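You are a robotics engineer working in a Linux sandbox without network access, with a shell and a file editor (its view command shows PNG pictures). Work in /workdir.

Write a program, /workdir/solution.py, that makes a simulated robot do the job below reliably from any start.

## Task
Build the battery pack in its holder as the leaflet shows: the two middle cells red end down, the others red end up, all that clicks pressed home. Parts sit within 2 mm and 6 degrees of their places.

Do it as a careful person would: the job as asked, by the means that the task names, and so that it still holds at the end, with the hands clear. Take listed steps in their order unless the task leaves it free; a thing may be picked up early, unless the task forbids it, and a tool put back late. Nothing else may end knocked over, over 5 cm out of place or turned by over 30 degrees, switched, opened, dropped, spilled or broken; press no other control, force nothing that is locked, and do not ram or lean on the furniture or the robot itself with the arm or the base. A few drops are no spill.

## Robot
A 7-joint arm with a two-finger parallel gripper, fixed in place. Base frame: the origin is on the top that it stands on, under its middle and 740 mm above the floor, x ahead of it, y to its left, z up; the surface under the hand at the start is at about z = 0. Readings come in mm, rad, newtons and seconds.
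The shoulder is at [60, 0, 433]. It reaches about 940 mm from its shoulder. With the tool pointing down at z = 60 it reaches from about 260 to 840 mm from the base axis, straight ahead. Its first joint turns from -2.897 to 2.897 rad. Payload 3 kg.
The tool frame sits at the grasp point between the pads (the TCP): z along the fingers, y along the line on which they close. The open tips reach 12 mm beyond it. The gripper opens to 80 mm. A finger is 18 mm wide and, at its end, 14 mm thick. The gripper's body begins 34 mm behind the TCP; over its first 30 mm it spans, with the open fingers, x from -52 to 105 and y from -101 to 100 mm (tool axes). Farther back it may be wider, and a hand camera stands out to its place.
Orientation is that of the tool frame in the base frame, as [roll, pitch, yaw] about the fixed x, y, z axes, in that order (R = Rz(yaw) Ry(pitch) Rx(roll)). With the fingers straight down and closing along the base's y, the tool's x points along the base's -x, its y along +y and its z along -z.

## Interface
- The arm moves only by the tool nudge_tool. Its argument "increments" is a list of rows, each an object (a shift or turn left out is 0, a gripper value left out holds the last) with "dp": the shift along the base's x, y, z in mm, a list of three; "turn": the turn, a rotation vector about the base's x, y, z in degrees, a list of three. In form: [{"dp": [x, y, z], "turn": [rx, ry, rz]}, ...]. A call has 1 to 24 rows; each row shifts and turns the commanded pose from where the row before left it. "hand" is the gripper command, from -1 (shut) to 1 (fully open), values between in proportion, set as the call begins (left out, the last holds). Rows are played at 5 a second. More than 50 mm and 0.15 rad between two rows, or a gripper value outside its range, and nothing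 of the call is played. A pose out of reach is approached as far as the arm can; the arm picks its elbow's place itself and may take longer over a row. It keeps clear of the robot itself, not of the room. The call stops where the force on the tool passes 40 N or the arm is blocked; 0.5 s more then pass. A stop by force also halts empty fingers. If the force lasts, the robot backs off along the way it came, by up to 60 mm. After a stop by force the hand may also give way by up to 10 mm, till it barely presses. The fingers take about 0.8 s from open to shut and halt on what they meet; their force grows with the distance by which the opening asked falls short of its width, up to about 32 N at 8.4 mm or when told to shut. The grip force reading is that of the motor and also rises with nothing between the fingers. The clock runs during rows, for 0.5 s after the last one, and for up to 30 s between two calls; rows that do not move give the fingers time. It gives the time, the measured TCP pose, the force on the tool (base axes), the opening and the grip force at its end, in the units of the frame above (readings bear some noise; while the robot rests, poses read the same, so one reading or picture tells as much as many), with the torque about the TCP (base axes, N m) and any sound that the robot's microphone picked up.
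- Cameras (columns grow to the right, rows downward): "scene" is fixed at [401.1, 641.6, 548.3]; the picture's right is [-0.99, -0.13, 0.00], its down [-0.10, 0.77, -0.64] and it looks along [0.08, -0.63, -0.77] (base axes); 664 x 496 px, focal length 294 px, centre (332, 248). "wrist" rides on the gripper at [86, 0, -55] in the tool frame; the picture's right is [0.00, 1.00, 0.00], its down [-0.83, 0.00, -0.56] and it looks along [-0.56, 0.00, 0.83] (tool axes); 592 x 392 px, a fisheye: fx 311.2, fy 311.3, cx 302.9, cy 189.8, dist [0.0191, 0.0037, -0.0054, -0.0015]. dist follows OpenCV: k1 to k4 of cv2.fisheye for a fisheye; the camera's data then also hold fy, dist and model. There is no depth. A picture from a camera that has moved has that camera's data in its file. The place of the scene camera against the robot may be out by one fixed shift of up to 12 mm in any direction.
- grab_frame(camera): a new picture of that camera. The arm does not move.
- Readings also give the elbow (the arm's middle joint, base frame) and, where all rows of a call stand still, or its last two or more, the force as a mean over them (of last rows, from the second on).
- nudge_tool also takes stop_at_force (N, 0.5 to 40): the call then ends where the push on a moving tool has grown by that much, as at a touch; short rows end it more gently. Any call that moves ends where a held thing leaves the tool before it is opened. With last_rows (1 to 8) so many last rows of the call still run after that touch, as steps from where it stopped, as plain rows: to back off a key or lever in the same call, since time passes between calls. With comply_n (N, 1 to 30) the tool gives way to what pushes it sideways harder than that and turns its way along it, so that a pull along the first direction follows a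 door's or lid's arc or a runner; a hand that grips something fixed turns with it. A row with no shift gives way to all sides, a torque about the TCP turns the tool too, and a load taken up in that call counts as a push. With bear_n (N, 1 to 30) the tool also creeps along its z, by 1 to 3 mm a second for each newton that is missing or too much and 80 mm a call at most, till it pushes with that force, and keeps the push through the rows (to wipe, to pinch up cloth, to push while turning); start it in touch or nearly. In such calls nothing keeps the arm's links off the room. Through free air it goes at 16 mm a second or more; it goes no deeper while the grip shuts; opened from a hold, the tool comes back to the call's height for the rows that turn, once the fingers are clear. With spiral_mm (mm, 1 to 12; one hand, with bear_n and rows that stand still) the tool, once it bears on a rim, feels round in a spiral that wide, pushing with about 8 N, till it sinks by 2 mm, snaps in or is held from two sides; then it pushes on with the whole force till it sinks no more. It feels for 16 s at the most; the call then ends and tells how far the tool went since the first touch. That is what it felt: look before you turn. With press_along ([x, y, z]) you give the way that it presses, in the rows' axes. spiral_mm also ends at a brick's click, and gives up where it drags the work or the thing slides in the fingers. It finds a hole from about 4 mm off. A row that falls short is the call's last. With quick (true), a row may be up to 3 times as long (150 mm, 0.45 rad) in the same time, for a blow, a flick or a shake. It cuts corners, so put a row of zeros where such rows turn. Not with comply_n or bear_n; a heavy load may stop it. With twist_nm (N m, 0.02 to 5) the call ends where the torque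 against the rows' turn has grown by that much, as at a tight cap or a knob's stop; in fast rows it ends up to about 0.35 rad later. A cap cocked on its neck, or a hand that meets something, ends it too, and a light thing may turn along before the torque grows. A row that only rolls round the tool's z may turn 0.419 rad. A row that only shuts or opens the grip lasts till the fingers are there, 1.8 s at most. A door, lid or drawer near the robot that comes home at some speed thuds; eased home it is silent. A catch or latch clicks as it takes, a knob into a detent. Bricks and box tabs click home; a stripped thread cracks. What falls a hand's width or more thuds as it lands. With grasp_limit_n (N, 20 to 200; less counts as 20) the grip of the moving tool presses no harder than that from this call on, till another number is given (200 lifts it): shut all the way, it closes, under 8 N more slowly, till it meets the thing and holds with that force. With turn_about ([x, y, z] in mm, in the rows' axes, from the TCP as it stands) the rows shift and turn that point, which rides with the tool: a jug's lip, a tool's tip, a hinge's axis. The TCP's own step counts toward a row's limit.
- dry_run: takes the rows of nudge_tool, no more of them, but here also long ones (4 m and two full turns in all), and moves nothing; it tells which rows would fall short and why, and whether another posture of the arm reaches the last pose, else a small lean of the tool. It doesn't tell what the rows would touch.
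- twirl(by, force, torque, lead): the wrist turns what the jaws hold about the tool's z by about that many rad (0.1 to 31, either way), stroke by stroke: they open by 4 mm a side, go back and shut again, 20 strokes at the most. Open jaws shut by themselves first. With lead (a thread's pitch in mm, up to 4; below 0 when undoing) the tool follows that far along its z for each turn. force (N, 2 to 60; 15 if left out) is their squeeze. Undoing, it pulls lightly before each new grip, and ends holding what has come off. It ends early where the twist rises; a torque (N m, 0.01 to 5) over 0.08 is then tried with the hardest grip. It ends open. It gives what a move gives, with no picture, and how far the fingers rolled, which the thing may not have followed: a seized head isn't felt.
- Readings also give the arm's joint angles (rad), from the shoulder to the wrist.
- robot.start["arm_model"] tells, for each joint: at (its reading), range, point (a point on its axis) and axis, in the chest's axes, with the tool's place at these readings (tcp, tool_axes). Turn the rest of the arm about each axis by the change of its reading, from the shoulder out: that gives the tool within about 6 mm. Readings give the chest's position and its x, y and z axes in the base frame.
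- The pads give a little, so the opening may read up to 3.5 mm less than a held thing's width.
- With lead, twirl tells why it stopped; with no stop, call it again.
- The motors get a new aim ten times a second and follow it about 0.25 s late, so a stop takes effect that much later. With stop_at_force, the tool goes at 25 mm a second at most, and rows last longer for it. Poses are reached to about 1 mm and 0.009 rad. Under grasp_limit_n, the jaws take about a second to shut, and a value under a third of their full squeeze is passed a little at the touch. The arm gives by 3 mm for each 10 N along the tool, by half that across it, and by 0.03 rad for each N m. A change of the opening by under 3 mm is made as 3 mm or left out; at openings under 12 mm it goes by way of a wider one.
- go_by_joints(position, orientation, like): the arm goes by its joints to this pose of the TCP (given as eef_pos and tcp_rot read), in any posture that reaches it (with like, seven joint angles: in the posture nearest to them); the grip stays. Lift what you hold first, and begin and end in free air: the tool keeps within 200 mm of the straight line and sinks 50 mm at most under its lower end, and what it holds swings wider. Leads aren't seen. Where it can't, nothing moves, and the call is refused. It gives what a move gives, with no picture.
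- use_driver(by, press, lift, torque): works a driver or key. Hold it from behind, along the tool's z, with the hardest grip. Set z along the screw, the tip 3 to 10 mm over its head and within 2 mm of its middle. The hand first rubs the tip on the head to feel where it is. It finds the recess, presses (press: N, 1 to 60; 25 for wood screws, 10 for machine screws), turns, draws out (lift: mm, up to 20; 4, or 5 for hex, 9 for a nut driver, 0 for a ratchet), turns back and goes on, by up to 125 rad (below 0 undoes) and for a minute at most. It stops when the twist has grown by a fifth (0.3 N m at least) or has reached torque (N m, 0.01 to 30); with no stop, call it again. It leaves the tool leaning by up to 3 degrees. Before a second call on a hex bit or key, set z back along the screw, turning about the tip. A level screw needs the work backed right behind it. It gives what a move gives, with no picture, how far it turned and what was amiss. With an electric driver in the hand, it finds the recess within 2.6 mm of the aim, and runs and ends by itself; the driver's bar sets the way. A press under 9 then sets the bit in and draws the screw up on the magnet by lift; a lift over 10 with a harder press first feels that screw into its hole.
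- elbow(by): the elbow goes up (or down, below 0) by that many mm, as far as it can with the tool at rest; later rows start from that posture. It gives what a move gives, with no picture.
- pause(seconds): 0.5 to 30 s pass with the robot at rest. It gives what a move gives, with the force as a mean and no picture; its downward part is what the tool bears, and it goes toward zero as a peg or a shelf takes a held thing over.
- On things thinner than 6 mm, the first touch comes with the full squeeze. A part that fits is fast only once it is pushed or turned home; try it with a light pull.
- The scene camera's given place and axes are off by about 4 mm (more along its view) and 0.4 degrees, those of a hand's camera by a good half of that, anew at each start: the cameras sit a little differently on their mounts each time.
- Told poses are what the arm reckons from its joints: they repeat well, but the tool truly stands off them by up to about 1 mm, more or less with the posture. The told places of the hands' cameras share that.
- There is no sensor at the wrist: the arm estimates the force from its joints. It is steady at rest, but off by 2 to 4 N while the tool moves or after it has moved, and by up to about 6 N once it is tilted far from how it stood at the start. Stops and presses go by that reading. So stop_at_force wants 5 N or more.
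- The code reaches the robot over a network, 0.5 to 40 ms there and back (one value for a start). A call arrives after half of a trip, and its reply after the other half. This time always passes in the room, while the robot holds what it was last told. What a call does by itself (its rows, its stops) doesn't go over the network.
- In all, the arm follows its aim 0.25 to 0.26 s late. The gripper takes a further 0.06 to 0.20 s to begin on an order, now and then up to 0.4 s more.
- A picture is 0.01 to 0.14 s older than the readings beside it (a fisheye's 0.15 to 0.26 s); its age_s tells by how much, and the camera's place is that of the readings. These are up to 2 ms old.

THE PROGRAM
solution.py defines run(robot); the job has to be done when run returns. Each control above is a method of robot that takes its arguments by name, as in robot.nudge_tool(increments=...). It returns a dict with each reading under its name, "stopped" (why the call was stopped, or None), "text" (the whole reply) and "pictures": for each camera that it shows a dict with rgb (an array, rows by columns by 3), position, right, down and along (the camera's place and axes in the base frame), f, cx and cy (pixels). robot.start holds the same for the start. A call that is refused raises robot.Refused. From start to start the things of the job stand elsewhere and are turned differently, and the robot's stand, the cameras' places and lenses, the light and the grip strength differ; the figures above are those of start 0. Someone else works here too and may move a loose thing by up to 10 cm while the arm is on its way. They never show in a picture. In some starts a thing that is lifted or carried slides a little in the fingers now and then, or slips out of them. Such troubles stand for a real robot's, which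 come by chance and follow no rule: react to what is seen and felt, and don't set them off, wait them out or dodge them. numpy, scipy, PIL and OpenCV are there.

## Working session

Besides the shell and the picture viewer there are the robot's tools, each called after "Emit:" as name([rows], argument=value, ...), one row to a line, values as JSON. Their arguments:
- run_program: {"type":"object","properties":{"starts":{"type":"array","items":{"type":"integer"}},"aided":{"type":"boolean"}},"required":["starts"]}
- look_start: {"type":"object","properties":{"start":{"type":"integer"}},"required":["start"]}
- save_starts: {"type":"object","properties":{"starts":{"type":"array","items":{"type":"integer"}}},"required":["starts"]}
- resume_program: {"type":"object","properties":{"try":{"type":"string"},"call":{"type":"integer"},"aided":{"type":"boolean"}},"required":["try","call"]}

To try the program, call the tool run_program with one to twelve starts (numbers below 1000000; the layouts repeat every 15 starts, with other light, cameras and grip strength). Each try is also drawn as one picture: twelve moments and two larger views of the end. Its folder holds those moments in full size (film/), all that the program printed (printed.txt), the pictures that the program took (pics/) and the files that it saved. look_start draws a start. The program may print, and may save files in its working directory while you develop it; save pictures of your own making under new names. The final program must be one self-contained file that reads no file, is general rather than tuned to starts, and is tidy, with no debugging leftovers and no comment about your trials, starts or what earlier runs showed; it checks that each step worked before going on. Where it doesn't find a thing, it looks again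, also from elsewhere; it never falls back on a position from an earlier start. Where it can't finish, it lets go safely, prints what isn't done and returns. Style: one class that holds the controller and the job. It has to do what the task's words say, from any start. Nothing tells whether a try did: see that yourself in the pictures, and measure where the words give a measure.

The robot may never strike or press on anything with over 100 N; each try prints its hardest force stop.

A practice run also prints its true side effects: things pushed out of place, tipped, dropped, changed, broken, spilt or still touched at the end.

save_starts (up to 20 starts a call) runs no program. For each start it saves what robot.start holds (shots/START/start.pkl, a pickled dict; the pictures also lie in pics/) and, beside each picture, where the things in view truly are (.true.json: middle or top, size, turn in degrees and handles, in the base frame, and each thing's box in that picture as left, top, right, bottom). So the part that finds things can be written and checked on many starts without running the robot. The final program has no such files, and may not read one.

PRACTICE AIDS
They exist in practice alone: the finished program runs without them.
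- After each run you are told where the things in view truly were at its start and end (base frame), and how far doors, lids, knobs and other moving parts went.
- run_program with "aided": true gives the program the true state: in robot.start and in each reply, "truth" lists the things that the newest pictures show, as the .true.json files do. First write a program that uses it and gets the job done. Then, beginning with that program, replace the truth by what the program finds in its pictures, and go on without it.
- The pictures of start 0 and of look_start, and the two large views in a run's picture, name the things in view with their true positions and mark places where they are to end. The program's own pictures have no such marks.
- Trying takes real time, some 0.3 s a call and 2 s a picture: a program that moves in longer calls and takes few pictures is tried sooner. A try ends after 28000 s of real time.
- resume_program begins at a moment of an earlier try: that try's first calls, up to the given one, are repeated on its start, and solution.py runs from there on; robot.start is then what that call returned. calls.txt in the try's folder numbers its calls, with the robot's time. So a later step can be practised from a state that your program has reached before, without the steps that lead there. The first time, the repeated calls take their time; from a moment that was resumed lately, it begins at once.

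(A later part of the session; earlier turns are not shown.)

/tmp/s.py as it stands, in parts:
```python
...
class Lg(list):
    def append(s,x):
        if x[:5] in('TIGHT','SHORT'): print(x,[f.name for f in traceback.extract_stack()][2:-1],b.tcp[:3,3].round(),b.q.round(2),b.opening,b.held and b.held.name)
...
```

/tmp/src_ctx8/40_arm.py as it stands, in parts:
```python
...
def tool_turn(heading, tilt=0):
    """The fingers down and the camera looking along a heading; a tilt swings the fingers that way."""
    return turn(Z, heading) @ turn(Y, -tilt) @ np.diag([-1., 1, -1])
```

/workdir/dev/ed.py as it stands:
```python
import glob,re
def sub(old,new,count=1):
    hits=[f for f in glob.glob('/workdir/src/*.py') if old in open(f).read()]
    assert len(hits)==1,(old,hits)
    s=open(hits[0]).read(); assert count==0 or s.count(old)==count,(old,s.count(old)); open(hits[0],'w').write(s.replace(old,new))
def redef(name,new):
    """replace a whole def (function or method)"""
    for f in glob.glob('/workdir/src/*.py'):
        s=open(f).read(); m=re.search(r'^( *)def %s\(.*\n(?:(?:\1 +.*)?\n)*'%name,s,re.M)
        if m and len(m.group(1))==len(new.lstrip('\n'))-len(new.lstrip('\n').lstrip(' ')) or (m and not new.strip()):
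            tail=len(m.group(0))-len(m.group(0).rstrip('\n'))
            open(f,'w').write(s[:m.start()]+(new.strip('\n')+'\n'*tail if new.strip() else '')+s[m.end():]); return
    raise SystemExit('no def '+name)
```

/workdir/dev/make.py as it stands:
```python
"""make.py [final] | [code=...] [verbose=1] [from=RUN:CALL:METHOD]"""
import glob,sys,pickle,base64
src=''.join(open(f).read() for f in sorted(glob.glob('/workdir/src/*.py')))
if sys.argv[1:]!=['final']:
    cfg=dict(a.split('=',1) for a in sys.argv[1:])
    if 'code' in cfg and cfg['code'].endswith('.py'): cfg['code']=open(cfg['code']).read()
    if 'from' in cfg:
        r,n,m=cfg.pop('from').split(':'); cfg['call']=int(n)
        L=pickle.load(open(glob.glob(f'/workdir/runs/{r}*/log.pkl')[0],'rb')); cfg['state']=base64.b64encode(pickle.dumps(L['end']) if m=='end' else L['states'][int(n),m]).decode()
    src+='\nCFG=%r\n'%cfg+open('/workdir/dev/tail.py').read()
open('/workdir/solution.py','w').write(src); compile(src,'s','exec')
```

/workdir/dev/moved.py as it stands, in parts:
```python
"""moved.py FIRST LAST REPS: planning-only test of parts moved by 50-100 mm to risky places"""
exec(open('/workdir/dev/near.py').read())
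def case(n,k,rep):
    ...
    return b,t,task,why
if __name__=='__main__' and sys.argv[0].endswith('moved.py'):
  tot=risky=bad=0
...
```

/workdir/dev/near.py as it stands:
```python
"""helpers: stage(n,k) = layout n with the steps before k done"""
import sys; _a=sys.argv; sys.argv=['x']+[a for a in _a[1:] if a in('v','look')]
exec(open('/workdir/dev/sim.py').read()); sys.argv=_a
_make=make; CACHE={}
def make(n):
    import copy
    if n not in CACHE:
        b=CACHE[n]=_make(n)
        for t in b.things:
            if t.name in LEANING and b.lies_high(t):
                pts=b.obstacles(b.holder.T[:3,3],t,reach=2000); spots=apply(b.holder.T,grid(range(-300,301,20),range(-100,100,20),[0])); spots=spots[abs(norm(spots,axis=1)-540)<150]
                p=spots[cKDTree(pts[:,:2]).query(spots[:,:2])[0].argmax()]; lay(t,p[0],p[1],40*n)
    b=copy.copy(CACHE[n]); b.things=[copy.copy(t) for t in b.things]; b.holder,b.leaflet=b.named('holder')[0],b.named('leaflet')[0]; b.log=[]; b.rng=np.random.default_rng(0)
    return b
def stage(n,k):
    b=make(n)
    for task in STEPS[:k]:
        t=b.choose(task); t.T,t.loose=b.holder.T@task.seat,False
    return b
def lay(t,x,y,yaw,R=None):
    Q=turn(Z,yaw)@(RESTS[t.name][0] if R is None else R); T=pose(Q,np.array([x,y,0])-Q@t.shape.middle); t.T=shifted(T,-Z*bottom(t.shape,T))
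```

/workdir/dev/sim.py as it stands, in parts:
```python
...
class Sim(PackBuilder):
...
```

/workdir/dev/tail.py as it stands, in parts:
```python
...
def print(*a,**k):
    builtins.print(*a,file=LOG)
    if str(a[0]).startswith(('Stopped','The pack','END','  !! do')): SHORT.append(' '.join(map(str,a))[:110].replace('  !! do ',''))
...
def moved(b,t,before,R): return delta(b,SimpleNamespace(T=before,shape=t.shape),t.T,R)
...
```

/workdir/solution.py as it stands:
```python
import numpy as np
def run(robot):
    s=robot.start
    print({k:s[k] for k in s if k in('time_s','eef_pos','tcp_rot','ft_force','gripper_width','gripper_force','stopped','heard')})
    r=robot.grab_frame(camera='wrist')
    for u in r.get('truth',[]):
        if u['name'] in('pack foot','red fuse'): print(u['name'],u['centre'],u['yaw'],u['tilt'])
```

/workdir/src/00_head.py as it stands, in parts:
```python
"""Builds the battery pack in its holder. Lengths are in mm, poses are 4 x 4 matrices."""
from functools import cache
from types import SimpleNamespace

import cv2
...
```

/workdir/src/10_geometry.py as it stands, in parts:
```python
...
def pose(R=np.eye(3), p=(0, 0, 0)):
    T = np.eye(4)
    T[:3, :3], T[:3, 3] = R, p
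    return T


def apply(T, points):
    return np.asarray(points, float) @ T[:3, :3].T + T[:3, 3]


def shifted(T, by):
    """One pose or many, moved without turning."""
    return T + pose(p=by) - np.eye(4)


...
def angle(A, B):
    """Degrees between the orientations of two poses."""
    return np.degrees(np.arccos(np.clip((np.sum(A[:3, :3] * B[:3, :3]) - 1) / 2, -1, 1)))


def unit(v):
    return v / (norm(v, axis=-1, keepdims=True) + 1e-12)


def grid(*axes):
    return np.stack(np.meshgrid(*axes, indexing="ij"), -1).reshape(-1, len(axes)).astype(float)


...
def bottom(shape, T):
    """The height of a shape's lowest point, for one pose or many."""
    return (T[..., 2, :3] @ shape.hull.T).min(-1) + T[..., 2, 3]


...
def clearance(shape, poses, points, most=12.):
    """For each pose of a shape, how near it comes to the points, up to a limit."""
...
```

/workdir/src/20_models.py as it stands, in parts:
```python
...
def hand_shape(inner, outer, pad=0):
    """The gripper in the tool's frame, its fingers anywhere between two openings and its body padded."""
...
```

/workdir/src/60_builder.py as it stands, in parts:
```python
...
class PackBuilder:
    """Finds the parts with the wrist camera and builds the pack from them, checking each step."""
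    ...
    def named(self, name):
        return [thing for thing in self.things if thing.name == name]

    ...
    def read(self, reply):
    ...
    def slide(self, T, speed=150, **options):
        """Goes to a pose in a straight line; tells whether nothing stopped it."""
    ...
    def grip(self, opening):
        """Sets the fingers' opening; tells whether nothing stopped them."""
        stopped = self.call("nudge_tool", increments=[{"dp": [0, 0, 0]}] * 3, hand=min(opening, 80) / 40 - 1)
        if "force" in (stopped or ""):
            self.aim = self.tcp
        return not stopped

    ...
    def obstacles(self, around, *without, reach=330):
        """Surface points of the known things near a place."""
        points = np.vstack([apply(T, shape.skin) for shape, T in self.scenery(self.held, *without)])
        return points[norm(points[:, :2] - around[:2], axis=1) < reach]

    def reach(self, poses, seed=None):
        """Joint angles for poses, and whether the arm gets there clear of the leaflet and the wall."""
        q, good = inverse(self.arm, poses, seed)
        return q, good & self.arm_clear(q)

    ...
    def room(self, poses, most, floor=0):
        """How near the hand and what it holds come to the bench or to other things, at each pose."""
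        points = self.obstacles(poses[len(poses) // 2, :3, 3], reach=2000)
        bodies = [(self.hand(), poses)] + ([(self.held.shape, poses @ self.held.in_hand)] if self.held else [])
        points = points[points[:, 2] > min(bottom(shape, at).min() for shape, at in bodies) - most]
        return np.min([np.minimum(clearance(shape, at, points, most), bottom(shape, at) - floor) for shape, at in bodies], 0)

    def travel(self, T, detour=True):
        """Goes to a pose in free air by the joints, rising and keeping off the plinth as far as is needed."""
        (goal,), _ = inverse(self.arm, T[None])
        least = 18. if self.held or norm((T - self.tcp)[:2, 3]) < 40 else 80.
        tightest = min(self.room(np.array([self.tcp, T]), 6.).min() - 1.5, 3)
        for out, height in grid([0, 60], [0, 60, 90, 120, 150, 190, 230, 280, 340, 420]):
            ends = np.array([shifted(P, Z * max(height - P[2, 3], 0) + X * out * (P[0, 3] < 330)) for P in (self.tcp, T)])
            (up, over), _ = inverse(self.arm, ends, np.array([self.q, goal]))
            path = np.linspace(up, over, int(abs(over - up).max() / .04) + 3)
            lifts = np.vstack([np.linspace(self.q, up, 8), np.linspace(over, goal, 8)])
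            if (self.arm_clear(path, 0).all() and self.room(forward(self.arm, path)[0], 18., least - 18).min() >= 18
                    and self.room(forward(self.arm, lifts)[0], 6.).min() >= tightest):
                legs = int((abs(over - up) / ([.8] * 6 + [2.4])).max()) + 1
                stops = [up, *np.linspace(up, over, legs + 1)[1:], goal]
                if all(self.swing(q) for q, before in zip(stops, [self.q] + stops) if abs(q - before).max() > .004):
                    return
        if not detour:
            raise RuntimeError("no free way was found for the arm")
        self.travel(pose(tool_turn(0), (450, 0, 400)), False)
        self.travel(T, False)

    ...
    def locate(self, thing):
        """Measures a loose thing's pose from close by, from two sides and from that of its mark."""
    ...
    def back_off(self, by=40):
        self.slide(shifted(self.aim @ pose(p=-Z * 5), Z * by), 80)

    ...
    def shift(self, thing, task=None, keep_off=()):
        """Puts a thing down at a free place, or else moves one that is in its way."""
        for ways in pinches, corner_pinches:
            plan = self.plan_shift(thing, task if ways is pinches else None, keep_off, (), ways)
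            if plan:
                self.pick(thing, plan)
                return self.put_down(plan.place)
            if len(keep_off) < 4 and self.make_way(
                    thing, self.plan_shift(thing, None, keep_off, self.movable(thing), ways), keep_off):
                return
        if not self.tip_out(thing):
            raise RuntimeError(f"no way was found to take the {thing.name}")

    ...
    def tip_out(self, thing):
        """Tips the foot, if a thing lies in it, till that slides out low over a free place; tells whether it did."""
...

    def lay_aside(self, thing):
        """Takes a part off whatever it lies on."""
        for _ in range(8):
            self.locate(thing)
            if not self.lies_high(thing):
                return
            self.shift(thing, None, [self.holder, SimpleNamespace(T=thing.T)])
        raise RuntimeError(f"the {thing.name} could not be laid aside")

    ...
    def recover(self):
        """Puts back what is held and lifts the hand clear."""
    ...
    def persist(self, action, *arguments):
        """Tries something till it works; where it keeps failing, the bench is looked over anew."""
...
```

```bash
cd /workdir && python - <<'E'
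exec(open('/workdir/dev/ed.py').read())
sub("""        if not self.tip_out(thing):
            raise""","""        if not self.tip_out(thing) and not self.drag(thing):
            raise""")
sub('''    def lay_aside(self, thing):''','''    def drag(self, thing):
        """Draws a thing that no grasp reaches into the open, under the shut fingertips; tells whether it could."""
        skin, middle = apply(thing.T, thing.shape.skin), apply(thing.T, thing.shape.middle)
        hand, points, ways = hand_shape(0, 0, 2), self.obstacles(middle, thing), 70 * FACETS[:24]
        ways = ways[[clearance(thing.shape, [shifted(thing.T, way * k / 4) for k in (1, 2, 3, 4)], points).min() > 3 for way in ways]]
        ends = (middle + ways) * [1, 1, 0]
        free = cKDTree(np.r_[points[points[:, 2] < 120], middle[None]][:, :2]).query(ends[:, :2])[0]
        for way in ways[np.argsort(abs(norm(ends, axis=1) - 540) - free / 2)[:4]]:
            extent, poses = ((skin - middle) @ unit(way)).max(), []
            for share, tilt, heading in grid([0, .4, .75], [0, -15, 15, -30, 30, -42], range(0, 360, 15)):
                R, spot = tool_turn(heading, tilt), middle + unit(way) * share * extent
                spot[2] = skin[norm((skin - spot)[:, :2], axis=1) < 14, 2].max()
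                poses.append(pose(R, spot - R @ [9 * np.sign(tilt), 0, 12.3]))
            for T in np.array(poses)[self.reach(np.array(poses))[1]]:
                path = np.array([shifted(T, by) for by in (Z * 12 + way / 5, Z * 2, way / 2 + Z * 2, way + Z * 2)])
                if self.reach(path)[1].all() and min(clearance(hand, path, points).min(), bottom(hand, path).min() - self.bench) > 1:
                    self.grip(0)
                    self.travel(path[0])
                    if self.slide(shifted(T, Z * 6), 25, stop_at_force=7):
                        self.slide(shifted(T, -Z * 10), 6, stop_at_force=6)
                    self.slide(shifted(self.aim, way - Z), 25, stop_at_force=20)
                    self.back_off()
                    self.grip(50)
                    thing.T, thing.sure = shifted(thing.T, way), False
                    return True
        return False

    def lay_aside(self, thing):''')
E
cat > /tmp/b.py <<'E'
exec(open('/workdir/dev/near.py').read())
k=[s.name for s in STEPS].index('fuse')
for yaw in (0,45,135,225):
    b=stage(10,k); t=b.named('fuse')[0]; lay(t,507,46,yaw); t0=time.time(); b.persist(b.do,STEPS[k]); print(yaw,b.log,time.time()-t0)
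exec(open('/workdir/dev/moved.py').read().split('\n',2)[2].split("if __name__")[0])
for key in (2,12,0),(2,12,1),(3,11,1),(5,14,0),(5,14,2),(6,6,0),(10,11,1),(10,16,0),(5,7,1),(13,0,0):
    b,t,task,why=case(*key); t0=time.time(); b.persist(b.do,task); print(key,t.name,why,b.log,round(time.time()-t0))
E
export OMP_NUM_THREADS=1 OPENBLAS_NUM_THREADS=1; timeout 500 python /tmp/b.py
```

```text
0 ['!!no free way was found for the arm', 'SHORT[502.  50. 138.]'] 2.41135573387146
45 ['!!no way was found to take the fuse'] 3.5638794898986816
135 ['!!no way was found to take the fuse'] 3.0575907230377197
225 ['!!no free way was found for the arm'] 2.610781192779541
(2, 12, 0) board ['far866'] ['boa+19'] 2
(2, 12, 1) board ['far894'] ['!!no way was found to take the board'] 2
(3, 11, 1) insulating plate ['far848'] [] 1
(5, 14, 0) indicator ['far885'] ['!!no way was found to take the indicator'] 2
(5, 14, 2) indicator ['far889'] ['!!no way was found to take the indicator'] 2
(6, 6, 0) cell ['leaflet12'] ['!!no free way was found for the arm', 'SHORT[199. 313. 175.]'] 8
(10, 11, 1) insulating plate ['plinth7'] [] 2
(10, 16, 0) lid ['far897'] ['!!no way was found to take the lid'] 2
(5, 7, 1) cell ['far891'] ['!!no way was found to take the cell'] 8
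(13, 0, 0) foot ['far928'] ['!!no way was found to take the foot'] 2
```

```bash
cd /workdir && cat > /tmp/b.py <<'E'
exec(open('/workdir/dev/near.py').read())
exec(open('/workdir/dev/moved.py').read().split('\n',2)[2].split("if __name__")[0])
old=Sim.travel
def tr(s,T,detour=True):
    L=inv(s.leaflet.T); f=lambda T:'%s z%s x%s'%(apply(inv(s.holder.T),T[:3,3]).round(),(s.holder.T[:3,:3].T@T[:3,2]).round(1),(s.holder.T[:3,:3].T@T[:3,0]).round(1))
    print('   travel',f(s.tcp),'->',f(T),s.room(np.array([s.tcp,T]),18.).round(1),detour,s.held and s.held.name); return PackBuilder.travel(s,T,detour)
Sim.travel=tr
k=[s.name for s in STEPS].index('fuse')
for yaw in (0,225):
    b=stage(10,k); t=b.named('fuse')[0]; lay(t,507,46,yaw); t0=time.time(); b.persist(b.do,STEPS[k]); print(yaw,b.log,time.time()-t0)
for key in (6,6,0),:
    b,t,task,why=case(*key); t0=time.time(); print(apply(inv(b.leaflet.T),t.T[:3,3]),apply(inv(b.holder.T),t.T[:3,3])); b.persist(b.do,task); print(key,t.name,why,b.log,round(time.time()-t0))
E
export OMP_NUM_THREADS=1 OPENBLAS_NUM_THREADS=1; timeout 500 python /tmp/b.py
```

```text
   travel [337. 106. 307.] z[ 0.5  0.1 -0.8] x[0.8 0.2 0.6] -> [-210.  285.   69.] z[ 0.5  0.  -0.9] x[-0.9  0.  -0.5] [18. 18.] True None
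   travel [-180.  285.   38.] z[ 0.5  0.  -0.9] x[-0.9  0.  -0.5] -> [-278.  195.   43.] z[ 0.4 -0.3 -0.9] x[-0.7  0.5 -0.5] [ 5.6 18. ] True fuse
   travel [-180.  285.   38.] z[ 0.5  0.  -0.9] x[-0.9  0.  -0.5] -> [-181.  213.  400.] z[-0.  0. -1.] x[-0.7 -0.7 -0. ] [ 5.6 18. ] False fuse
0 ['!!no free way was found for the arm', 'SHORT[502.  50. 138.]'] 2.6349143981933594
   travel [337. 106. 307.] z[ 0.5  0.1 -0.8] x[0.8 0.2 0.6] -> [-189.  303.   32.] z[ 0.5  0.  -0.9] x[-0.9  0.  -0.5] [18.  11.8] True None
   travel [337. 106. 307.] z[ 0.5  0.1 -0.8] x[0.8 0.2 0.6] -> [-181.  213.  400.] z[-0.  0. -1.] x[-0.7 -0.7 -0. ] [18. 18.] False None
   travel [-181.  213.  400.] z[-0.  0. -1.] x[-0.7 -0.7 -0. ] -> [-189.  303.   32.] z[ 0.5  0.  -0.9] x[-0.9  0.  -0.5] [18.  11.8] False None
225 ['!!no free way was found for the arm'] 3.436851978302002
[-230.94   30.48   16.46] [-296.72  258.87    0.09]
   travel [350. 144. 307.] z[ 0.4 -0.4 -0.8] x[ 0.6 -0.6  0.6] -> [-323.  254.  105.] z[ 0.4  0.1 -0.9] x[-0.9 -0.2 -0.4] [18. 18.] True None
   travel [-300.  258.   75.] z[ 0.4  0.1 -0.9] x[-0.9 -0.2 -0.4] -> [-14. 173.  80.] z[-0.2  0.3 -0.9] x[ 0.5 -0.7 -0.4] [11.2 18. ] True cell
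   travel [-300.  258.   75.] z[ 0.4  0.1 -0.9] x[-0.9 -0.2 -0.4] -> [-50. -55. 400.] z[-0.  0. -1.] x[-1.  0.  0.] [11.2 18. ] False cell
(6, 6, 0) cell ['leaflet12'] ['!!no free way was found for the arm', 'SHORT[199. 313. 175.]'] 9
```

```bash
cd /workdir && python - <<'E'
exec(open('/workdir/dev/ed.py').read())
sub('''rising and keeping off the plinth as far as is needed."""''','''rising, and backing off the plinth or the leaflet, as far as is needed."""''')
sub('''        for out, height in grid([0, 60], [0, 60, 90, 120, 150, 190, 230, 280, 340, 420]):
            ends = np.array([shifted(P, Z * max(height - P[2, 3], 0) + X * out * (P[0, 3] < 330)) for P in (self.tcp, T)])
''','''        for (out, back), height in product([(0, 0), (60, 0), (0, 160)], [0, 60, 90, 120, 150, 190, 230, 280, 340, 420]):
            ends = np.array([shifted(P, Z * max(height - P[2, 3], 0) + X * out * (P[0, 3] < 330) - P[:3, 2] * [back, back, 0])
                             for P in (self.tcp, T)])
''')
sub("from functools import cache\n","from functools import cache\nfrom itertools import product\n")
E
export OMP_NUM_THREADS=1 OPENBLAS_NUM_THREADS=1; timeout 500 python /tmp/b.py | cut -c1-200
```

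```text
   travel [337. 106. 307.] z[ 0.5  0.1 -0.8] x[0.8 0.2 0.6] -> [-210.  285.   69.] z[ 0.5  0.  -0.9] x[-0.9  0.  -0.5] [18. 18.] True None
   travel [-180.  285.   38.] z[ 0.5  0.  -0.9] x[-0.9  0.  -0.5] -> [-278.  195.   43.] z[ 0.4 -0.3 -0.9] x[-0.7  0.5 -0.5] [ 5.6 18. ] True fuse
   travel [-280.  197.   55.] z[ 0.4 -0.3 -0.9] x[-0.7  0.5 -0.5] -> [-275.  191.   74.] z[-0.  0. -1.] x[ 1.   0.2 -0. ] [18. 18.] True None
   travel [-275.  191.   35.] z[-0.  0. -1.] x[ 1.   0.2 -0. ] -> [-288.  195.   40.] z[-0.  0. -1.] x[ 0.1 -1.  -0. ] [18. 18.] True fuse
   travel [-288.  195.   53.] z[-0.  0. -1.] x[ 0.1 -1.  -0. ] -> [-292.  230.   69.] z[ 0.1 -0.5 -0.9] x[-0.1  0.9 -0.5] [18. 18.] True None
   travel [-289.  200.   38.] z[ 0.1 -0.5 -0.9] x[-0.1  0.9 -0.5] -> [-14.  -0. 141.] z[-0.9  0.  -0.5] x[-0.5  0.   0.9] [18. 18.] True fuse
   travel [-10.  -0. 152.] z[-0.9 -0.  -0.5] x[-0.5 -0.   0.9] -> [-24.  -0. 148.] z[-0.  0. -1.] x[-1.  0. -0.] [18. 18.] True None
0 ['fus+19', 'fus+19'] 3.7462847232818604
   travel [337. 106. 307.] z[ 0.5  0.1 -0.8] x[0.8 0.2 0.6] -> [-189.  303.   32.] z[ 0.5  0.  -0.9] x[-0.9  0.  -0.5] [18.  11.8] True None
   travel [-231.  342.   53.] z[ 0.5  0.  -0.9] x[-0.9  0.  -0.5] -> [-232.  335.   75.] z[ 0.1  0.  -1. ] x[-1.   0.  -0.1] [18. 18.] True None
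   travel [-225.  335.   36.] z[ 0.1  0.  -1. ] x[-1.   0.  -0.1] -> [-287.  191.   41.] z[-0.1  0.1 -1. ] x[ 0.8 -0.6 -0.1] [18. 18.] True fuse
   travel [-286.  191.   54.] z[-0.1  0.1 -1. ] x[ 0.8 -0.6 -0.1] -> [-284.  197.   74.] z[-0.1 -0.1 -1. ] x[-0.6 -0.8  0.1] [18. 18.] True None
   travel [-289.  191.   36.] z[-0.1 -0.1 -1. ] x[-0.6 -0.8  0.1] -> [-257.  193.   41.] z[-0.1  0.1 -1. ] x[-0.9  0.5  0.1] [18. 18.] True fuse
   travel [-257.  192.   54.] z[-0.1  0.1 -1. ] x[-0.9  0.5  0.1] -> [-289.  211.   69.] z[ 0.4 -0.2 -0.9] x[-0.8  0.4 -0.5] [18. 18.] True None
   travel [-263.  196.   38.] z[ 0.4 -0.2 -0.9] x[-0.8  0.4 -0.5] -> [-14.  -0. 141.] z[-0.9  0.  -0.5] x[-0.5 -0.   0.9] [18. 18.] True fuse
   travel [-10.  -0. 152.] z[-0.9 -0.  -0.5] x[-0.5 -0.   0.9] -> [-24.  -0. 148.] z[-0.  0. -1.] x[-1.  0. -0.] [18. 18.] True None
225 ['fus+19', 'fus+19'] 6.791138172149658
[-230.94   30.48   16.46] [-296.72  258.87    0.09]
   travel [350. 144. 307.] z[ 0.4 -0.4 -0.8] x[ 0.6 -0.6  0.6] -> [-323.  254.  105.] z[ 0.4  0.1 -0.9] x[-0.9 -0.2 -0.4] [18. 18.] True None
   travel [-300.  258.   75.] z[ 0.4  0.1 -0.9] x[-0.9 -0.2 -0.4] -> [-14. 173.  80.] z[-0.2  0.3 -0.9] x[ 0.5 -0.7 -0.4] [11.2 18. ] True cell
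   travel [-300.  258.   75.] z[ 0.4  0.1 -0.9] x[-0.9 -0.2 -0.4] -> [-50. -55. 400.] z[-0.  0. -1.] x[-1.  0.  0.] [11.2 18. ] False cell
   travel [-50. -55. 400.] z[-0.  0. -1.] x[-1.  0.  0.] -> [-14. 173.  80.] z[-0.2  0.3 -0.9] x[ 0.5 -0.7 -0.4] [18. 18.] False cell
   travel [-13. 171.  92.] z[-0.2  0.3 -0.9] x[ 0.5 -0.7 -0.4] -> [-16. 176. 117.] z[-0.  0. -1.] x[ 1.   0.1 -0. ] [15.3 18. ] True None
   travel [-16. 176.  82.] z[-0.  0. -1.] x[ 1.   0.1 -0. ] -> [ 22. -12. 118.] z[ 0. -0. -1.] x[-1.   0.3 -0. ] [18.   3.6] True cell
(6, 6, 0) cell ['leaflet12'] ['cel+18'] 12
```

```bash
cd /workdir && python - <<'E'
exec(open('/workdir/dev/ed.py').read())
redef('drag','''    def drag(self, thing):
        """Draws a thing that no grasp reaches into the open, under the shut fingertips; tells whether it could."""
        skin, middle = apply(thing.T, thing.shape.skin), apply(thing.T, thing.shape.middle)
        hand, points = hand_shape(0, 0, 2), self.obstacles(middle, thing, self.holder, reach=2000)
        for way in sorted(70 * FACETS[:24:2], key=lambda way: abs(norm(middle + way) - 540) - norm(points - middle - way, axis=1).min()):
            if clearance(thing.shape, [shifted(thing.T, way * k / 4) for k in (1, 2, 3, 4)], points).min() < 3:
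                continue
            extent, poses = ((skin - middle) @ unit(way)).max(), []
            for share, tilt, heading in grid([0, .4, .8], [0, -15, 15, -30, 30, -42], range(0, 360, 15)):
                R, spot = tool_turn(heading, tilt), middle + unit(way) * share * extent
                spot[2] = skin[norm((skin - spot)[:, :2], axis=1) < 14, 2].max()
                poses.append(pose(R, spot - R @ [9 * np.sign(tilt), 0, 12.3]))
            for T in np.array(poses)[self.reach(np.array(poses))[1]]:
                path = np.array([shifted(T, by) for by in (Z * 12 + way / 10, Z, way / 2 + Z, way + Z)])
                if clearance(hand, path, points).min() > 0 and bottom(hand, T) > self.bench and self.reach(path)[1].all():
                    self.grip(0)
                    self.travel(path[0])
                    if self.slide(shifted(T, Z * 6), 25, stop_at_force=7):
                        self.slide(shifted(T, -Z * 10), 6, stop_at_force=6)
                    self.slide(shifted(self.aim, way - Z), 25, stop_at_force=20)
                    self.back_off()
                    self.grip(50)
                    thing.T, thing.sure = shifted(thing.T, way), False
                    return True
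        return False
''')
sub("self.obstacles(middle, thing, self.holder, reach=2000)","self.obstacles(middle, thing)")
E
cat > /tmp/b.py <<'E'
exec(open('/workdir/dev/near.py').read())
k=[s.name for s in STEPS].index('fuse')
for yaw in (0,45,90,135,180,225,270):
    b=stage(10,k); t=b.named('fuse')[0]; lay(t,507,46,yaw); t0=time.time(); b.persist(b.do,STEPS[k]); print(yaw,b.log,time.time()-t0)
exec(open('/workdir/dev/moved.py').read().split('\n',2)[2].split("if __name__")[0])
for key in (2,12,0),(2,12,1),(3,11,1),(5,14,0),(10,11,1),(10,16,0),(5,7,1),(13,0,0):
    b,t,task,why=case(*key); t0=time.time(); b.persist(b.do,task); print(key,t.name,why,b.log,round(time.time()-t0))
E
export OMP_NUM_THREADS=1 OPENBLAS_NUM_THREADS=1; timeout 500 python /tmp/b.py | cut -c1-200
cat > /tmp/drag.py <<'E'
for action in b.find_holder, b.survey, b.uncover: b.persist(action)
b.verbose=False
for name in ('foot','insulating plate','lid','fuse','board','upper spacer','indicator'):
    t=b.named(name)[0]
    try:
        b.locate(t)
        if name=='insulating plate': b.shift(t); b.locate(t)
        before=t.T.copy(); b.verbose=True; ok=b.drag(t); b.verbose=False; want=t.T.copy(); b.locate(t)
        builtins.print(name,ok,before[:3,3].round(),(want-before)[:3,3].round(),(t.T-before)[:3,3].round(),round(angle(t.T,before)))
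    except RuntimeError as e: builtins.print(name,e); b.recover()
E
python dev/make.py code=/tmp/drag.py cap=500
```

```text
0 ['fus+19', 'fus+19'] 3.8355350494384766
45 ['fus+19', 'fus+19'] 4.862507581710815
90 ['fus+19', 'fus+19'] 4.678503751754761
135 ['fus+19'] 3.95615553855896
180 ['fus+19', 'fus+19'] 4.612424373626709
225 ['fus+19', 'fus+19'] 5.399956464767456
270 ['fus+19', 'fus+19'] 5.405735015869141
(2, 12, 0) board ['far866'] ['boa+19'] 3
(2, 12, 1) board ['far894'] ['!!no way was found to take the board'] 2
(3, 11, 1) insulating plate ['far848'] ['SHORT[802. 390.   8.]', 'ins+19'] 2
(5, 14, 0) indicator ['far885'] ['!!no way was found to take the indicator'] 2
(10, 11, 1) insulating plate ['plinth7'] [] 1Traceback (most recent call last):
  File "/tmp/b.py", line 7, in <module>
    b,t,task,why=case(*key); t0=time.time(); b.persist(b.do,task); print(key,t.name,why,b.log,round(time.time()-t0))
                                             ~~~~~~~~~^^^^^^^^^^^
  File "<string>", line 38, in persist
  File "/workdir/src/60_builder.py", line 769, in do
    self.shift(thing, task)
    ~~~~~~~~~~^^^^^^^^^^^^^
  File "/workdir/src/60_builder.py", line 620, in shift
    if not self.tip_out(thing) and not self.drag(thing):
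                                       ~~~~~~~~~^^^^^^^
  File "/workdir/src/60_builder.py", line 662, in drag
    for way in sorted(70 * FACETS[:24:2], key=lambda way: abs(norm(middle + way) - 540) - norm(points - middle - way, axis=1).min()):
               ~~~~~~^^^^^^^^^^^^^^^^^^^^^^^^^^^^^^^^^^^^^^^^^^^^^^^^^^^^^^^^^^^^^^^^^^^^^^^^^^^^^^^^^^^^^^^^^^^^^^^^^^^^^^^^^^^^^^^
  File "/workdir/src/60_builder.py", line 662, in <lambda>
    for way in sorted(70 * FACETS[:24:2], key=lambda way: abs(norm(middle + way) - 540) - norm(points - middle - way, axis=1).min()):
                                                                                          ~~~~~~~~~~~~~~~~~~~~~~~~~~~~~~~~~~~~~~~^^
    return umr_minimum(a, axis, None, out, keepdims, initial, where)
ValueError: zero-size array to reduction operation minimum which has no identity
```

Emit:
run_program(starts=[28,25], aided=true)

```text
start 28: the program ran to its end; ended at 575 s after 361 calls; force stops 0; side effects: none; picture: runs/046_start28/film.png
truly, at the start (base frame, mm): pack foot middle [651.0, -582.0, 6.0], turned -151.0 degrees; lower cell spacer middle [546.0, -628.0, 10.0], turned -138.0 degrees; lithium cell middle [270.0, -122.0, 33.0], turned 81.0 degrees; lithium cell middle [335.0, 72.0, 33.0], turned 30.0 degrees; lithium cell middle [318.0, -114.0, 37.0], turned -79.0 degrees; lithium cell middle [381.0, -23.0, 33.0], turned -35.0 degrees; lithium cell middle [349.0, -439.0, 33.0], turned -127.0 degrees; lithium cell middle [491.0, -228.0, 33.0], turned -3.0 degrees; upper cell spacer middle [474.0, -424.0, 7.0], turned -122.0 degrees; wide bus plate middle [401.0, -386.0, 8.0], turned -95.0 degrees; narrow bus plate middle [711.0, -301.0, 8.0], turned 4.0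 degrees; insulating plate middle [216.0, -172.0, 18.0], turned -58.0 degrees; protection board middle [517.0, -298.0, 10.0], turned 67.0 degrees; red fuse middle [333.0, -284.0, 6.0], turned 5.0 degrees; charge indicator middle [475.0, -117.0, 7.0], turned 147.0 degrees; pack sleeve middle [659.0, -429.0, 28.0], turned 152.0 degrees
truly, at the end (base frame, mm): pack foot middle [650.0, -581.0, 6.0], turned -151.0 degrees; lower cell spacer middle [546.0, -628.0, 10.0], turned -138.0 degrees; lithium cell middle [270.0, -122.0, 33.0], turned 81.0 degrees; lithium cell middle [335.0, 72.0, 33.0], turned 30.0 degrees; lithium cell middle [318.0, -114.0, 37.0], turned -79.0 degrees; lithium cell middle [381.0, -23.0, 33.0], turned -35.0 degrees; lithium cell middle [349.0, -439.0, 33.0], turned -127.0 degrees; lithium cell middle [491.0, -228.0, 33.0], turned -3.0 degrees; upper cell spacer middle [440.0, -445.0, 7.0], turned -122.0 degrees; wide bus plate middle [401.0, -386.0, 8.0], turned -95.0 degrees; narrow bus plate middle [711.0, -301.0, 8.0], turned 4.0 degrees; insulating plate middle [536.0, -483.0, 2.0], turned -128.0 degrees; protection board middle [450.0, -53.0, 5.0], turned 79.0 degrees; red fuse middle [582.0, -361.0, 3.0], turned 101.0 degrees; charge indicator middle [488.0, -124.0, 6.0], turned -32.0 degrees; pack sleeve middle [659.0, -429.0, 28.0], turned 151.0 degrees
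foot True [ 651. -582.    0.] [-35.  61.   0.] [-1.  1. -0.] 180
insulating plate True [ 553. -471.    0.] [-61. -35.   0.] [-23. -20.  -0.] 179
lid True [ 593. -244.   -0.] [-35.  61.   0.] [-0.  0.  0.] 0
fuse True [ 598. -379.    3.] [-61.  35.   0.] [-14.   9.   0.] 3
board False [450. -53.   0.] [0. 0. 0.] [-0. -0. -0.] 0
upper spacer True [ 474. -424.   -0.] [-61. -35.   0.] [-35. -20.  -0.] 0
indicator True [ 475. -117.    0.] [ 61. -35.   0.] [ 7. -4.  6.] 179
END MB 254 calls 361 real 520 wait 363 sim 575

start 25: the program ran to its end; ended at 497 s after 281 calls; force stops 0; side effects: none; picture: runs/046_start25/film.png
truly, at the start (base frame, mm): pack foot middle [334.0, -330.0, 6.0], turned -136.0 degrees; lower cell spacer middle [579.0, -423.0, 10.0], turned -23.0 degrees; lithium cell middle [296.0, -105.0, 37.0], turned -4.0 degrees; lithium cell middle [372.0, 55.0, 33.0], turned 130.0 degrees; lithium cell middle [336.0, -132.0, 37.0], turned -68.0 degrees; lithium cell middle [365.0, -89.0, 37.0], turned -58.0 degrees; lithium cell middle [225.0, -309.0, 33.0], turned -139.0 degrees; lithium cell middle [558.0, -267.0, 33.0], turned 128.0 degrees; upper cell spacer middle [451.0, -512.0, 7.0], turned 45.0 degrees; wide bus plate middle [466.0, -175.0, 8.0], turned 28.0 degrees; narrow bus plate middle [599.0, -334.0, 8.0], turned 48.0 degrees; insulating plate middle [154.0, -138.0, 18.0], turned -43.0 degrees; protection board middle [330.0, -414.0, 5.0], turned -19.0 degrees; red fuse middle [383.0, -10.0, 3.0], turned 73.0 degrees; charge indicator middle [491.0, -407.0, 7.0], turned -128.0 degrees; pack sleeve middle [721.0, -378.0, 28.0], turned -141.0 degrees
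truly, at the end (base frame, mm): pack foot middle [287.0, -329.0, 6.0], turned -136.0 degrees; lower cell spacer middle [579.0, -423.0, 10.0], turned -23.0 degrees; lithium cell middle [296.0, -105.0, 37.0], turned -4.0 degrees; lithium cell middle [372.0, 55.0, 33.0], turned 130.0 degrees; lithium cell middle [336.0, -132.0, 37.0], turned -68.0 degrees; lithium cell middle [365.0, -89.0, 37.0], turned -58.0 degrees; lithium cell middle [225.0, -309.0, 33.0], turned -139.0 degrees; lithium cell middle [558.0, -267.0, 33.0], turned 128.0 degrees; upper cell spacer middle [440.0, -493.0, 7.0], turned 38.0 degrees; wide bus plate middle [466.0, -175.0, 8.0], turned 28.0 degrees; narrow bus plate middle [599.0, -334.0, 8.0], turned 48.0 degrees; insulating plate middle [154.0, -138.0, 18.0], turned -43.0 degrees; protection board middle [330.0, -414.0, 5.0], turned -20.0 degrees; red fuse middle [388.0, -15.0, 3.0], turned 72.0 degrees; charge indicator middle [489.0, -409.0, 7.0], turned -130.0 degrees; pack sleeve middle [721.0, -378.0, 28.0], turned -141.0 degrees
foot True [ 334. -330.   -0.] [-70.   0.   0.] [-47.   2.   0.] 179
insulating plate no way was found to take the insulating plate
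lid True [ 594. -604.   -0.] [-35.  61.   0.] [-0. -0. -0.] 180
fuse True [386.  -1.   3.] [ 61. -35.   0.] [ 5. -5.  0.] 0
board True [ 330. -414.   -0.] [-35. -61.   0.] [-0. -1.  0.] 0
upper spacer True [ 451. -512.   -0.] [-35.  61.   0.] [-10.  19.  -0.] 7
indicator True [ 491. -408.   -0.] [-70.   0.   0.] [-2. -1. -0.] 3
END MB 265 calls 281 real 452 wait 290 sim 497
```

```bash
cd /workdir && grep -h "nudge_tool.*stop_at_force': \(6\|20\)" runs/046_start28/log.txt runs/046_start25/log.txt | cut -c1-150 | head -40
```

```text
      150 nudge_tool {'stop_at_force': 6} [ 641.4 -562.2   26.2] F [-0.3 -1.8  1.2] w 0.0 stopped in row 8: the force on the tool  
      151 nudge_tool {'stop_at_force': 20} [ 606.9 -502.5   24.5] F [ 1.7 -1.6 -1. ] w 0.0  
      217 nudge_tool {'stop_at_force': 6} [ 553.2 -470.9   15.5] F [-0.4 -0.6  0.7] w 0.0 stopped in row 8: the force on the tool  
      218 nudge_tool {'stop_at_force': 20} [ 493.2 -505.4   15.2] F [1.7 2.6 3.7] w 0.0  
      237 nudge_tool {'stop_at_force': 6} [ 593.6 -244.3   43.4] F [-1.1 -1.   0.5] w 0.0 stopped in row 7: the force on the tool  
      238 nudge_tool {'stop_at_force': 20} [ 558.3 -183.9   41.5] F [ 1.1 -1.7 -1.5] w 0.0  
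      269 nudge_tool {'stop_at_force': 6} [ 596.1 -369.8   17.5] F [ 0.1 -0.3  2. ] w 0.0 stopped in row 8: the force on the tool  
      270 nudge_tool {'stop_at_force': 20} [ 536.2 -335.6   16.4] F [0.6 0.1 0.1] w 0.0  
      316 nudge_tool {'stop_at_force': 6} [ 474.9 -425.1   26.5] F [-1.9 -0.8  0.1] w 0.0 stopped in row 8: the force on the tool  
      317 nudge_tool {'stop_at_force': 20} [ 415.2 -459.5   26.5] F [3.4 3.2 5.4] w 0.0  
      337 nudge_tool {'stop_at_force': 6} [ 475.8 -116.5   26.4] F [ 0.6 -0.3  1.2] w 0.0 stopped in row 9: the force on the tool  
      338 nudge_tool {'stop_at_force': 20} [ 535.1 -151.3   24.8] F [ 0.5 -0.2 -0.5] w 0.0  
      80 nudge_tool {'stop_at_force': 6} [ 334.1 -330.4   18.5] F [ 0.4 -1.3  2. ] w 0.0 stopped in row 9: the force on the tool  
      81 nudge_tool {'stop_at_force': 20} [ 263.1 -330.3   18.5] F [ 0.9 -0.6  6.4] w 0.0  
      114 nudge_tool {'stop_at_force': 6} [ 593.8 -609.4   45.5] F [-0.3 -1.   1.1] w 0.0 stopped in row 8: the force on the tool  
      115 nudge_tool {'stop_at_force': 20} [ 559.4 -549.8   44.4] F [-0.4 -1.9  1.7] w 0.0  
      154 nudge_tool {'stop_at_force': 6} [380.9 -14.1  19.4] F [-0.8  0.   1.5] w 0.0 stopped in row 8: the force on the tool  
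      155 nudge_tool {'stop_at_force': 20} [440.8 -49.   17.9] F [-0.5  1.   2.2] w 0.0  
      195 nudge_tool {'stop_at_force': 6} [ 330.5 -413.9   20.4] F [ 1.8 -0.6  1.3] w 0.0 stopped in row 8: the force on the tool  
      196 nudge_tool {'stop_at_force': 20} [ 295.7 -473.7   19.1] F [-0.3 -1.   0.4] w 0.0  
      228 nudge_tool {'stop_at_force': 6} [ 451.2 -512.5   26.4] F [ 0.9 -0.5  1.4] w 0.0 stopped in row 9: the force on the tool  
      229 nudge_tool {'stop_at_force': 20} [ 416.3 -451.8   24.9] F [-0.7 -3.2  0.3] w 0.0  
      260 nudge_tool {'stop_at_force': 6} [ 490.9 -407.9   26.3] F [-1.4 -0.2  2.5] w 0.0 stopped in row 9: the force on the tool  
      261 nudge_tool {'stop_at_force': 20} [ 420.7 -408.1   25.2] F [ 0.3 -1.6  1.3] w 0.0  
```

```bash
cd /workdir && python - <<'E'
exec(open('/workdir/dev/ed.py').read())
redef('drag','''    def drag(self, thing):
        """Draws a thing that no grasp reaches into the open, under the shut fingertips; tells whether it could."""
        skin, middle = apply(thing.T, thing.shape.skin), apply(thing.T, thing.shape.middle)
        hand, points, ways = hand_shape(0, 0, 2), self.obstacles(middle, thing), 70 * FACETS[:24:2]
        cost = [abs(norm(end) - 540) - norm(points - end, axis=1).min(initial=150) for end in middle + ways]
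        for way in ways[np.argsort(cost)]:
            if clearance(thing.shape, [shifted(thing.T, way * k / 4) for k in (1, 2, 3, 4)], points).min() < 3:
                continue
            extent, poses = ((skin - middle) @ unit(way)).max(), []
            for share, tilt, heading in grid([0, .4, .8], [0, -15, 15, -30, 30, -42], range(0, 360, 15)):
                R, spot = tool_turn(heading, tilt), middle + unit(way) * share * extent
                spot[2] = skin[norm((skin - spot)[:, :2], axis=1) < 14, 2].max(initial=0)
                poses.append(pose(R, spot - R @ [9 * np.sign(tilt), 0, 12.3]))
            for T in np.array(poses)[self.reach(np.array(poses))[1]]:
                path = np.array([shifted(T, by) for by in (Z * 12 + way / 10, Z, way / 2 + Z, way + Z)])
                if clearance(hand, path, points).min() > 0 and bottom(hand, T) > self.bench and self.reach(path)[1].all():
                    self.grip(0)
                    self.travel(path[0])
                    self.slide(shifted(T, -Z * 5), 6, stop_at_force=6)
                    self.slide(shifted(self.aim, way), 25, bear_n=8, press_along=[0, 0, -1])
                    self.back_off()
                    self.grip(50)
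                    thing.T, thing.sure = shifted(thing.T, way), False
                    return True
        return False
''')
s=open('/tmp/drag.py').read().replace("        if name=='insulating plate': b.shift(t); b.locate(t)\n","").replace("for action in b.find_holder, b.survey, b.uncover: b.persist(action)\n","")
open('/tmp/drag2.py','w').write(s)
E
python dev/make.py code=/tmp/drag2.py cap=500 from=046_start28:361:end
```

```text
(no output)
```

Emit:
resume_program(try="046_start28", call=361, aided=true)

```text
start 28: the program ran to its end; ended at 882 s after 172 calls; force stops 1, the hardest at 40 N; side effects: none; picture: runs/047_start28/film.png
truly, at the start (base frame, mm): pack foot middle [651.0, -582.0, 6.0], turned -151.0 degrees; lower cell spacer middle [546.0, -628.0, 10.0], turned -138.0 degrees; lithium cell middle [270.0, -122.0, 33.0], turned 81.0 degrees; lithium cell middle [335.0, 72.0, 33.0], turned 30.0 degrees; lithium cell middle [318.0, -114.0, 37.0], turned -79.0 degrees; lithium cell middle [381.0, -23.0, 33.0], turned -35.0 degrees; lithium cell middle [349.0, -439.0, 33.0], turned -127.0 degrees; lithium cell middle [491.0, -228.0, 33.0], turned -3.0 degrees; upper cell spacer middle [474.0, -424.0, 7.0], turned -122.0 degrees; wide bus plate middle [401.0, -386.0, 8.0], turned -95.0 degrees; narrow bus plate middle [711.0, -301.0, 8.0], turned 4.0 degrees; insulating plate middle [216.0, -172.0, 18.0], turned -58.0 degrees; protection board middle [517.0, -298.0, 10.0], turned 67.0 degrees; red fuse middle [333.0, -284.0, 6.0], turned 5.0 degrees; charge indicator middle [475.0, -117.0, 7.0], turned 147.0 degrees; pack sleeve middle [659.0, -429.0, 28.0], turned 152.0 degrees
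truly, at the end (base frame, mm): pack foot middle [651.0, -577.0, 6.0], turned -145.0 degrees; lower cell spacer middle [546.0, -628.0, 10.0], turned -138.0 degrees; lithium cell middle [270.0, -122.0, 33.0], turned 81.0 degrees; lithium cell middle [335.0, 72.0, 33.0], turned 30.0 degrees; lithium cell middle [318.0, -114.0, 37.0], turned -79.0 degrees; lithium cell middle [381.0, -23.0, 33.0], turned -35.0 degrees; lithium cell middle [349.0, -439.0, 33.0], turned -127.0 degrees; lithium cell middle [512.0, -263.0, 9.0], turned 31.0 degrees; upper cell spacer middle [465.0, -407.0, 7.0], turned -122.0 degrees; wide bus plate middle [401.0, -386.0, 8.0], turned -95.0 degrees; narrow bus plate middle [711.0, -301.0, 8.0], turned 4.0 degrees; insulating plate middle [538.0, -423.0, 2.0], turned -125.0 degrees; protection board middle [450.0, -53.0, 5.0], turned 79.0 degrees; red fuse middle [537.0, -336.0, 3.0], turned 101.0 degrees; charge indicator middle [488.0, -128.0, 6.0], turned -29.0 degrees; pack sleeve middle [665.0, -422.0, 28.0], turned 139.0 degrees
foot True [ 650. -580.   -0.] [-35.  61.   0.] [1. 3. 0.] 174
insulating plate True [ 536. -483.    0.] [ 0. 70.  0.] [ 2. 59. -0.] 3
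lid True [ 593. -244.    0.] [-35.  61.   0.] [-29.  53.   0.] 0
fuse True [ 584. -370.    3.] [-61.  35.   0.] [-45.  25.   0.] 1
board False [450. -53.   0.] [0. 0. 0.] [0. 0. 0.] 0
upper spacer True [ 440. -445.   -0.] [35. 61.  0.] [25. 38. -0.] 0
indicator True [ 482. -120.    6.] [  0. -70.   0.] [-0. -4.  0.] 4
END MB 168 calls 533 real 266 wait 187 sim 882
```

```bash
cd /workdir && grep -n "nudge_tool\|locate" runs/047_start28/log.txt | cut -c1-230 | head -60
```

```text
1:  locate@361 foot c=[ 650.2 -580.2    5.4] up=[-0. -0.  1.] yaw -151.1 truth d=[ 0.2  0.8 -0.6] yaw -151.0 tilt 0 
2:      374 nudge_tool {'hand': -1.0} [ 660.6 -539.7   96.8] F [-0.9  0.3  0.7] w 0.0  
7:      379 nudge_tool {'stop_at_force': 6} [ 639.5 -559.7   26.4] F [ 0.5 -0.6  1.2] w 0.0 stopped in row 14: the force on the tool 
8:      380 nudge_tool {'bear_n': 8, 'press_along': [0, 0, -1]} [ 604.  -499.9   15.3] F [ 1.1 -3.9  3.5] w 0.0  
9:      381 nudge_tool {} [ 601.5 -498.3   57.4] F [ 1.3 -1.1 -1.3] w 0.0  
10:      382 nudge_tool {'hand': 0.25} [ 601.6 -498.3   57.4] F [ 1.7 -1.3 -0.7] w 49.8  
12:  locate@382 foot c=[ 651.6 -577.1    5.5] up=[-0. -0.  1.] yaw 34.7 truth d=[ 0.6 -0.1 -0.5] yaw -145.0 tilt 0 [17s]
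13:  locate@401 insulating plate c=[ 536.1 -482.6    1.7] up=[-0. -0.  1.] yaw -127.8 truth d=[ 0.1  0.4 -0.3] yaw -128.0 tilt 0 
14:      408 nudge_tool {'hand': -1.0} [ 528.6 -491.1  101.5] F [-0.5 -0.9 -0.5] w 0.0  
17:      411 nudge_tool {'stop_at_force': 6} [ 536.  -480.6   15.6] F [ 0.6 -0.4  1.5] w 0.0 stopped in row 14: the force on the tool 
18:      412 nudge_tool {'bear_n': 8, 'press_along': [0, 0, -1]} [ 536.4 -411.9   15.5] F [ 0.4 -3.4  3.5] w 0.0  
19:      413 nudge_tool {} [ 536.5 -409.7   55.8] F [-0.4 -1.1 -0.6] w 0.0  
20:      414 nudge_tool {'hand': 0.25} [ 536.4 -409.6   55.8] F [-0.4 -0.8 -0.5] w 50.4  
21:  locate@414 insulating plate c=[ 538.  -423.3    1.7] up=[-0.  0.  1.] yaw -124.6 truth d=[ 0.  -0.3 -0.3] yaw -125.0 tilt 0 
22:  locate@420 lid c=[ 593.1 -243.9   15. ] up=[-0.  0.  1.] yaw -40.8 
23:      427 nudge_tool {'hand': -1.0} [ 591.9 -244.6  114.6] F [-0.6  1.1  1. ] w 0.0  
26:      430 nudge_tool {'stop_at_force': 6} [ 591.4 -242.    43.5] F [-0.7 -0.2  0.3] w 0.0 stopped in row 13: the force on the tool 
27:      431 nudge_tool {'bear_n': 8, 'press_along': [0, 0, -1]} [ 559.2 -184.4   43.3] F [ 0.8 -4.5  8.2] w 0.0  
28:      432 nudge_tool {} [ 557.2 -181.8   83.7] F [ 0.9 -1.1  0.3] w 0.0  
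29:      433 nudge_tool {'hand': 0.25} [ 557.3 -181.8   84.2] F [ 0.7 -1.   0.9] w 50.0  
30:  locate@433 lid c=[ 563.6 -190.8   15. ] up=[0. 0. 1.] yaw -40.7 [6s]
31:  locate@439 fuse c=[ 581.9 -361.     2.6] up=[ 1.  0. -0.] yaw 123.5 truth d=[-0.1  0.  -0.4] yaw 101.0 tilt 90 
32:      446 nudge_tool {'hand': -1.0} [ 580.9 -360.8  102.5] F [-1.2 -0.2  0.9] w 0.0  
35:      449 nudge_tool {'stop_at_force': 6} [ 581.  -359.9   17.6] F [-1.1  0.2  1. ] w 0.0 stopped in row 14: the force on the tool 
36:      450 nudge_tool {'bear_n': 8, 'press_along': [0, 0, -1]} [ 522.8 -326.7   17.2] F [ 5.7 -2.7  8. ] w 0.0  
37:      451 nudge_tool {} [ 519.6 -325.4   57.7] F [-0.1 -1.  -0.7] w 0.0  
38:      452 nudge_tool {'hand': 0.25} [ 519.7 -325.5   57.6] F [-0.2 -0.7 -0.4] w 50.4  
39:  locate@452 fuse c=[ 537.5 -335.7    2.7] up=[ 1.  0. -0.] yaw 154.1 truth d=[ 0.5  0.3 -0.3] yaw 101.0 tilt 90 
40:  locate@458 board c=[450.4 -52.6   4.8] up=[ 0. -0.  1.] yaw 79.1 truth d=[ 0.4  0.4 -0.2] yaw 79.0 tilt 0 [4s]
41:  locate@465 board c=[450.4 -52.4   4.9] up=[ 0. -0.  1.] yaw 79.1 truth d=[ 0.4  0.6 -0.1] yaw 79.0 tilt 0 
42:  locate@472 upper spacer c=[ 439.8 -445.     6.9] up=[ 0. -0.  1.] yaw -121.8 truth d=[-0.2  0.  -0.1] yaw -122.0 tilt 0 [12s]
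43:      479 nudge_tool {'hand': -1.0} [ 440.1 -443.6  107.3] F [ 0.2 -0.9  0. ] w 0.0  
46:      482 nudge_tool {'stop_at_force': 6} [ 440.8 -443.2   26.4] F [ 0.6 -0.6  2.3] w 0.0 stopped in row 14: the force on the tool 
47:      483 nudge_tool {'bear_n': 8, 'press_along': [0, 0, -1]} [ 468.9 -396.8   23.4] F [ 0.8 -1.2  2.2] w 0.6 stopped in row 13: the force on the tool 
48:      484 nudge_tool {} [ 468.4 -396.4   68.5] F [ 0.8 -1.3 -0.3] w 0.0  
49:      485 nudge_tool {'hand': 0.25} [ 468.5 -396.5   68.5] F [ 0.5 -1.3 -0.1] w 49.6  
50:  locate@485 upper spacer c=[ 464.5 -407.2    6.9] up=[-0. -0.  1.] yaw -121.6 truth d=[-0.5 -0.2 -0.1] yaw -122.0 tilt 0 [8s]
51:  locate@491 indicator c=[ 488.2 -124.1    6. ] up=[-1.  0. -0.] yaw 88.4 truth d=[ 0.2 -0.1  0. ] yaw -32.0 tilt 90 
52:      504 nudge_tool {'hand': -1.0} [ 487.  -124.7  106.4] F [-0.7 -1.5  1.1] w 0.0  
55:      507 nudge_tool {'stop_at_force': 6} [ 487.2 -127.6   27.3] F [-0.7 -0.9  0.5] w 0.0 stopped in row 14: the force on the tool 
56:      508 nudge_tool {'bear_n': 8, 'press_along': [0, 0, -1]} [ 487.5 -196.8   15.2] F [-2.3  5.6  5.8] w 0.0  
57:      509 nudge_tool {} [ 489.1 -197.2   57.5] F [-0.8 -1.   0.6] w 0.0  
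58:      510 nudge_tool {'hand': 0.25} [ 489.1 -197.1   57.3] F [-1.  -1.   0.4] w 50.0  
60:  locate@510 indicator c=[ 488.2 -127.7    6.1] up=[-1.  0.  0.] yaw -17.0 truth d=[0.2 0.3 0.1] yaw -29.0 tilt 90 [9s]
```

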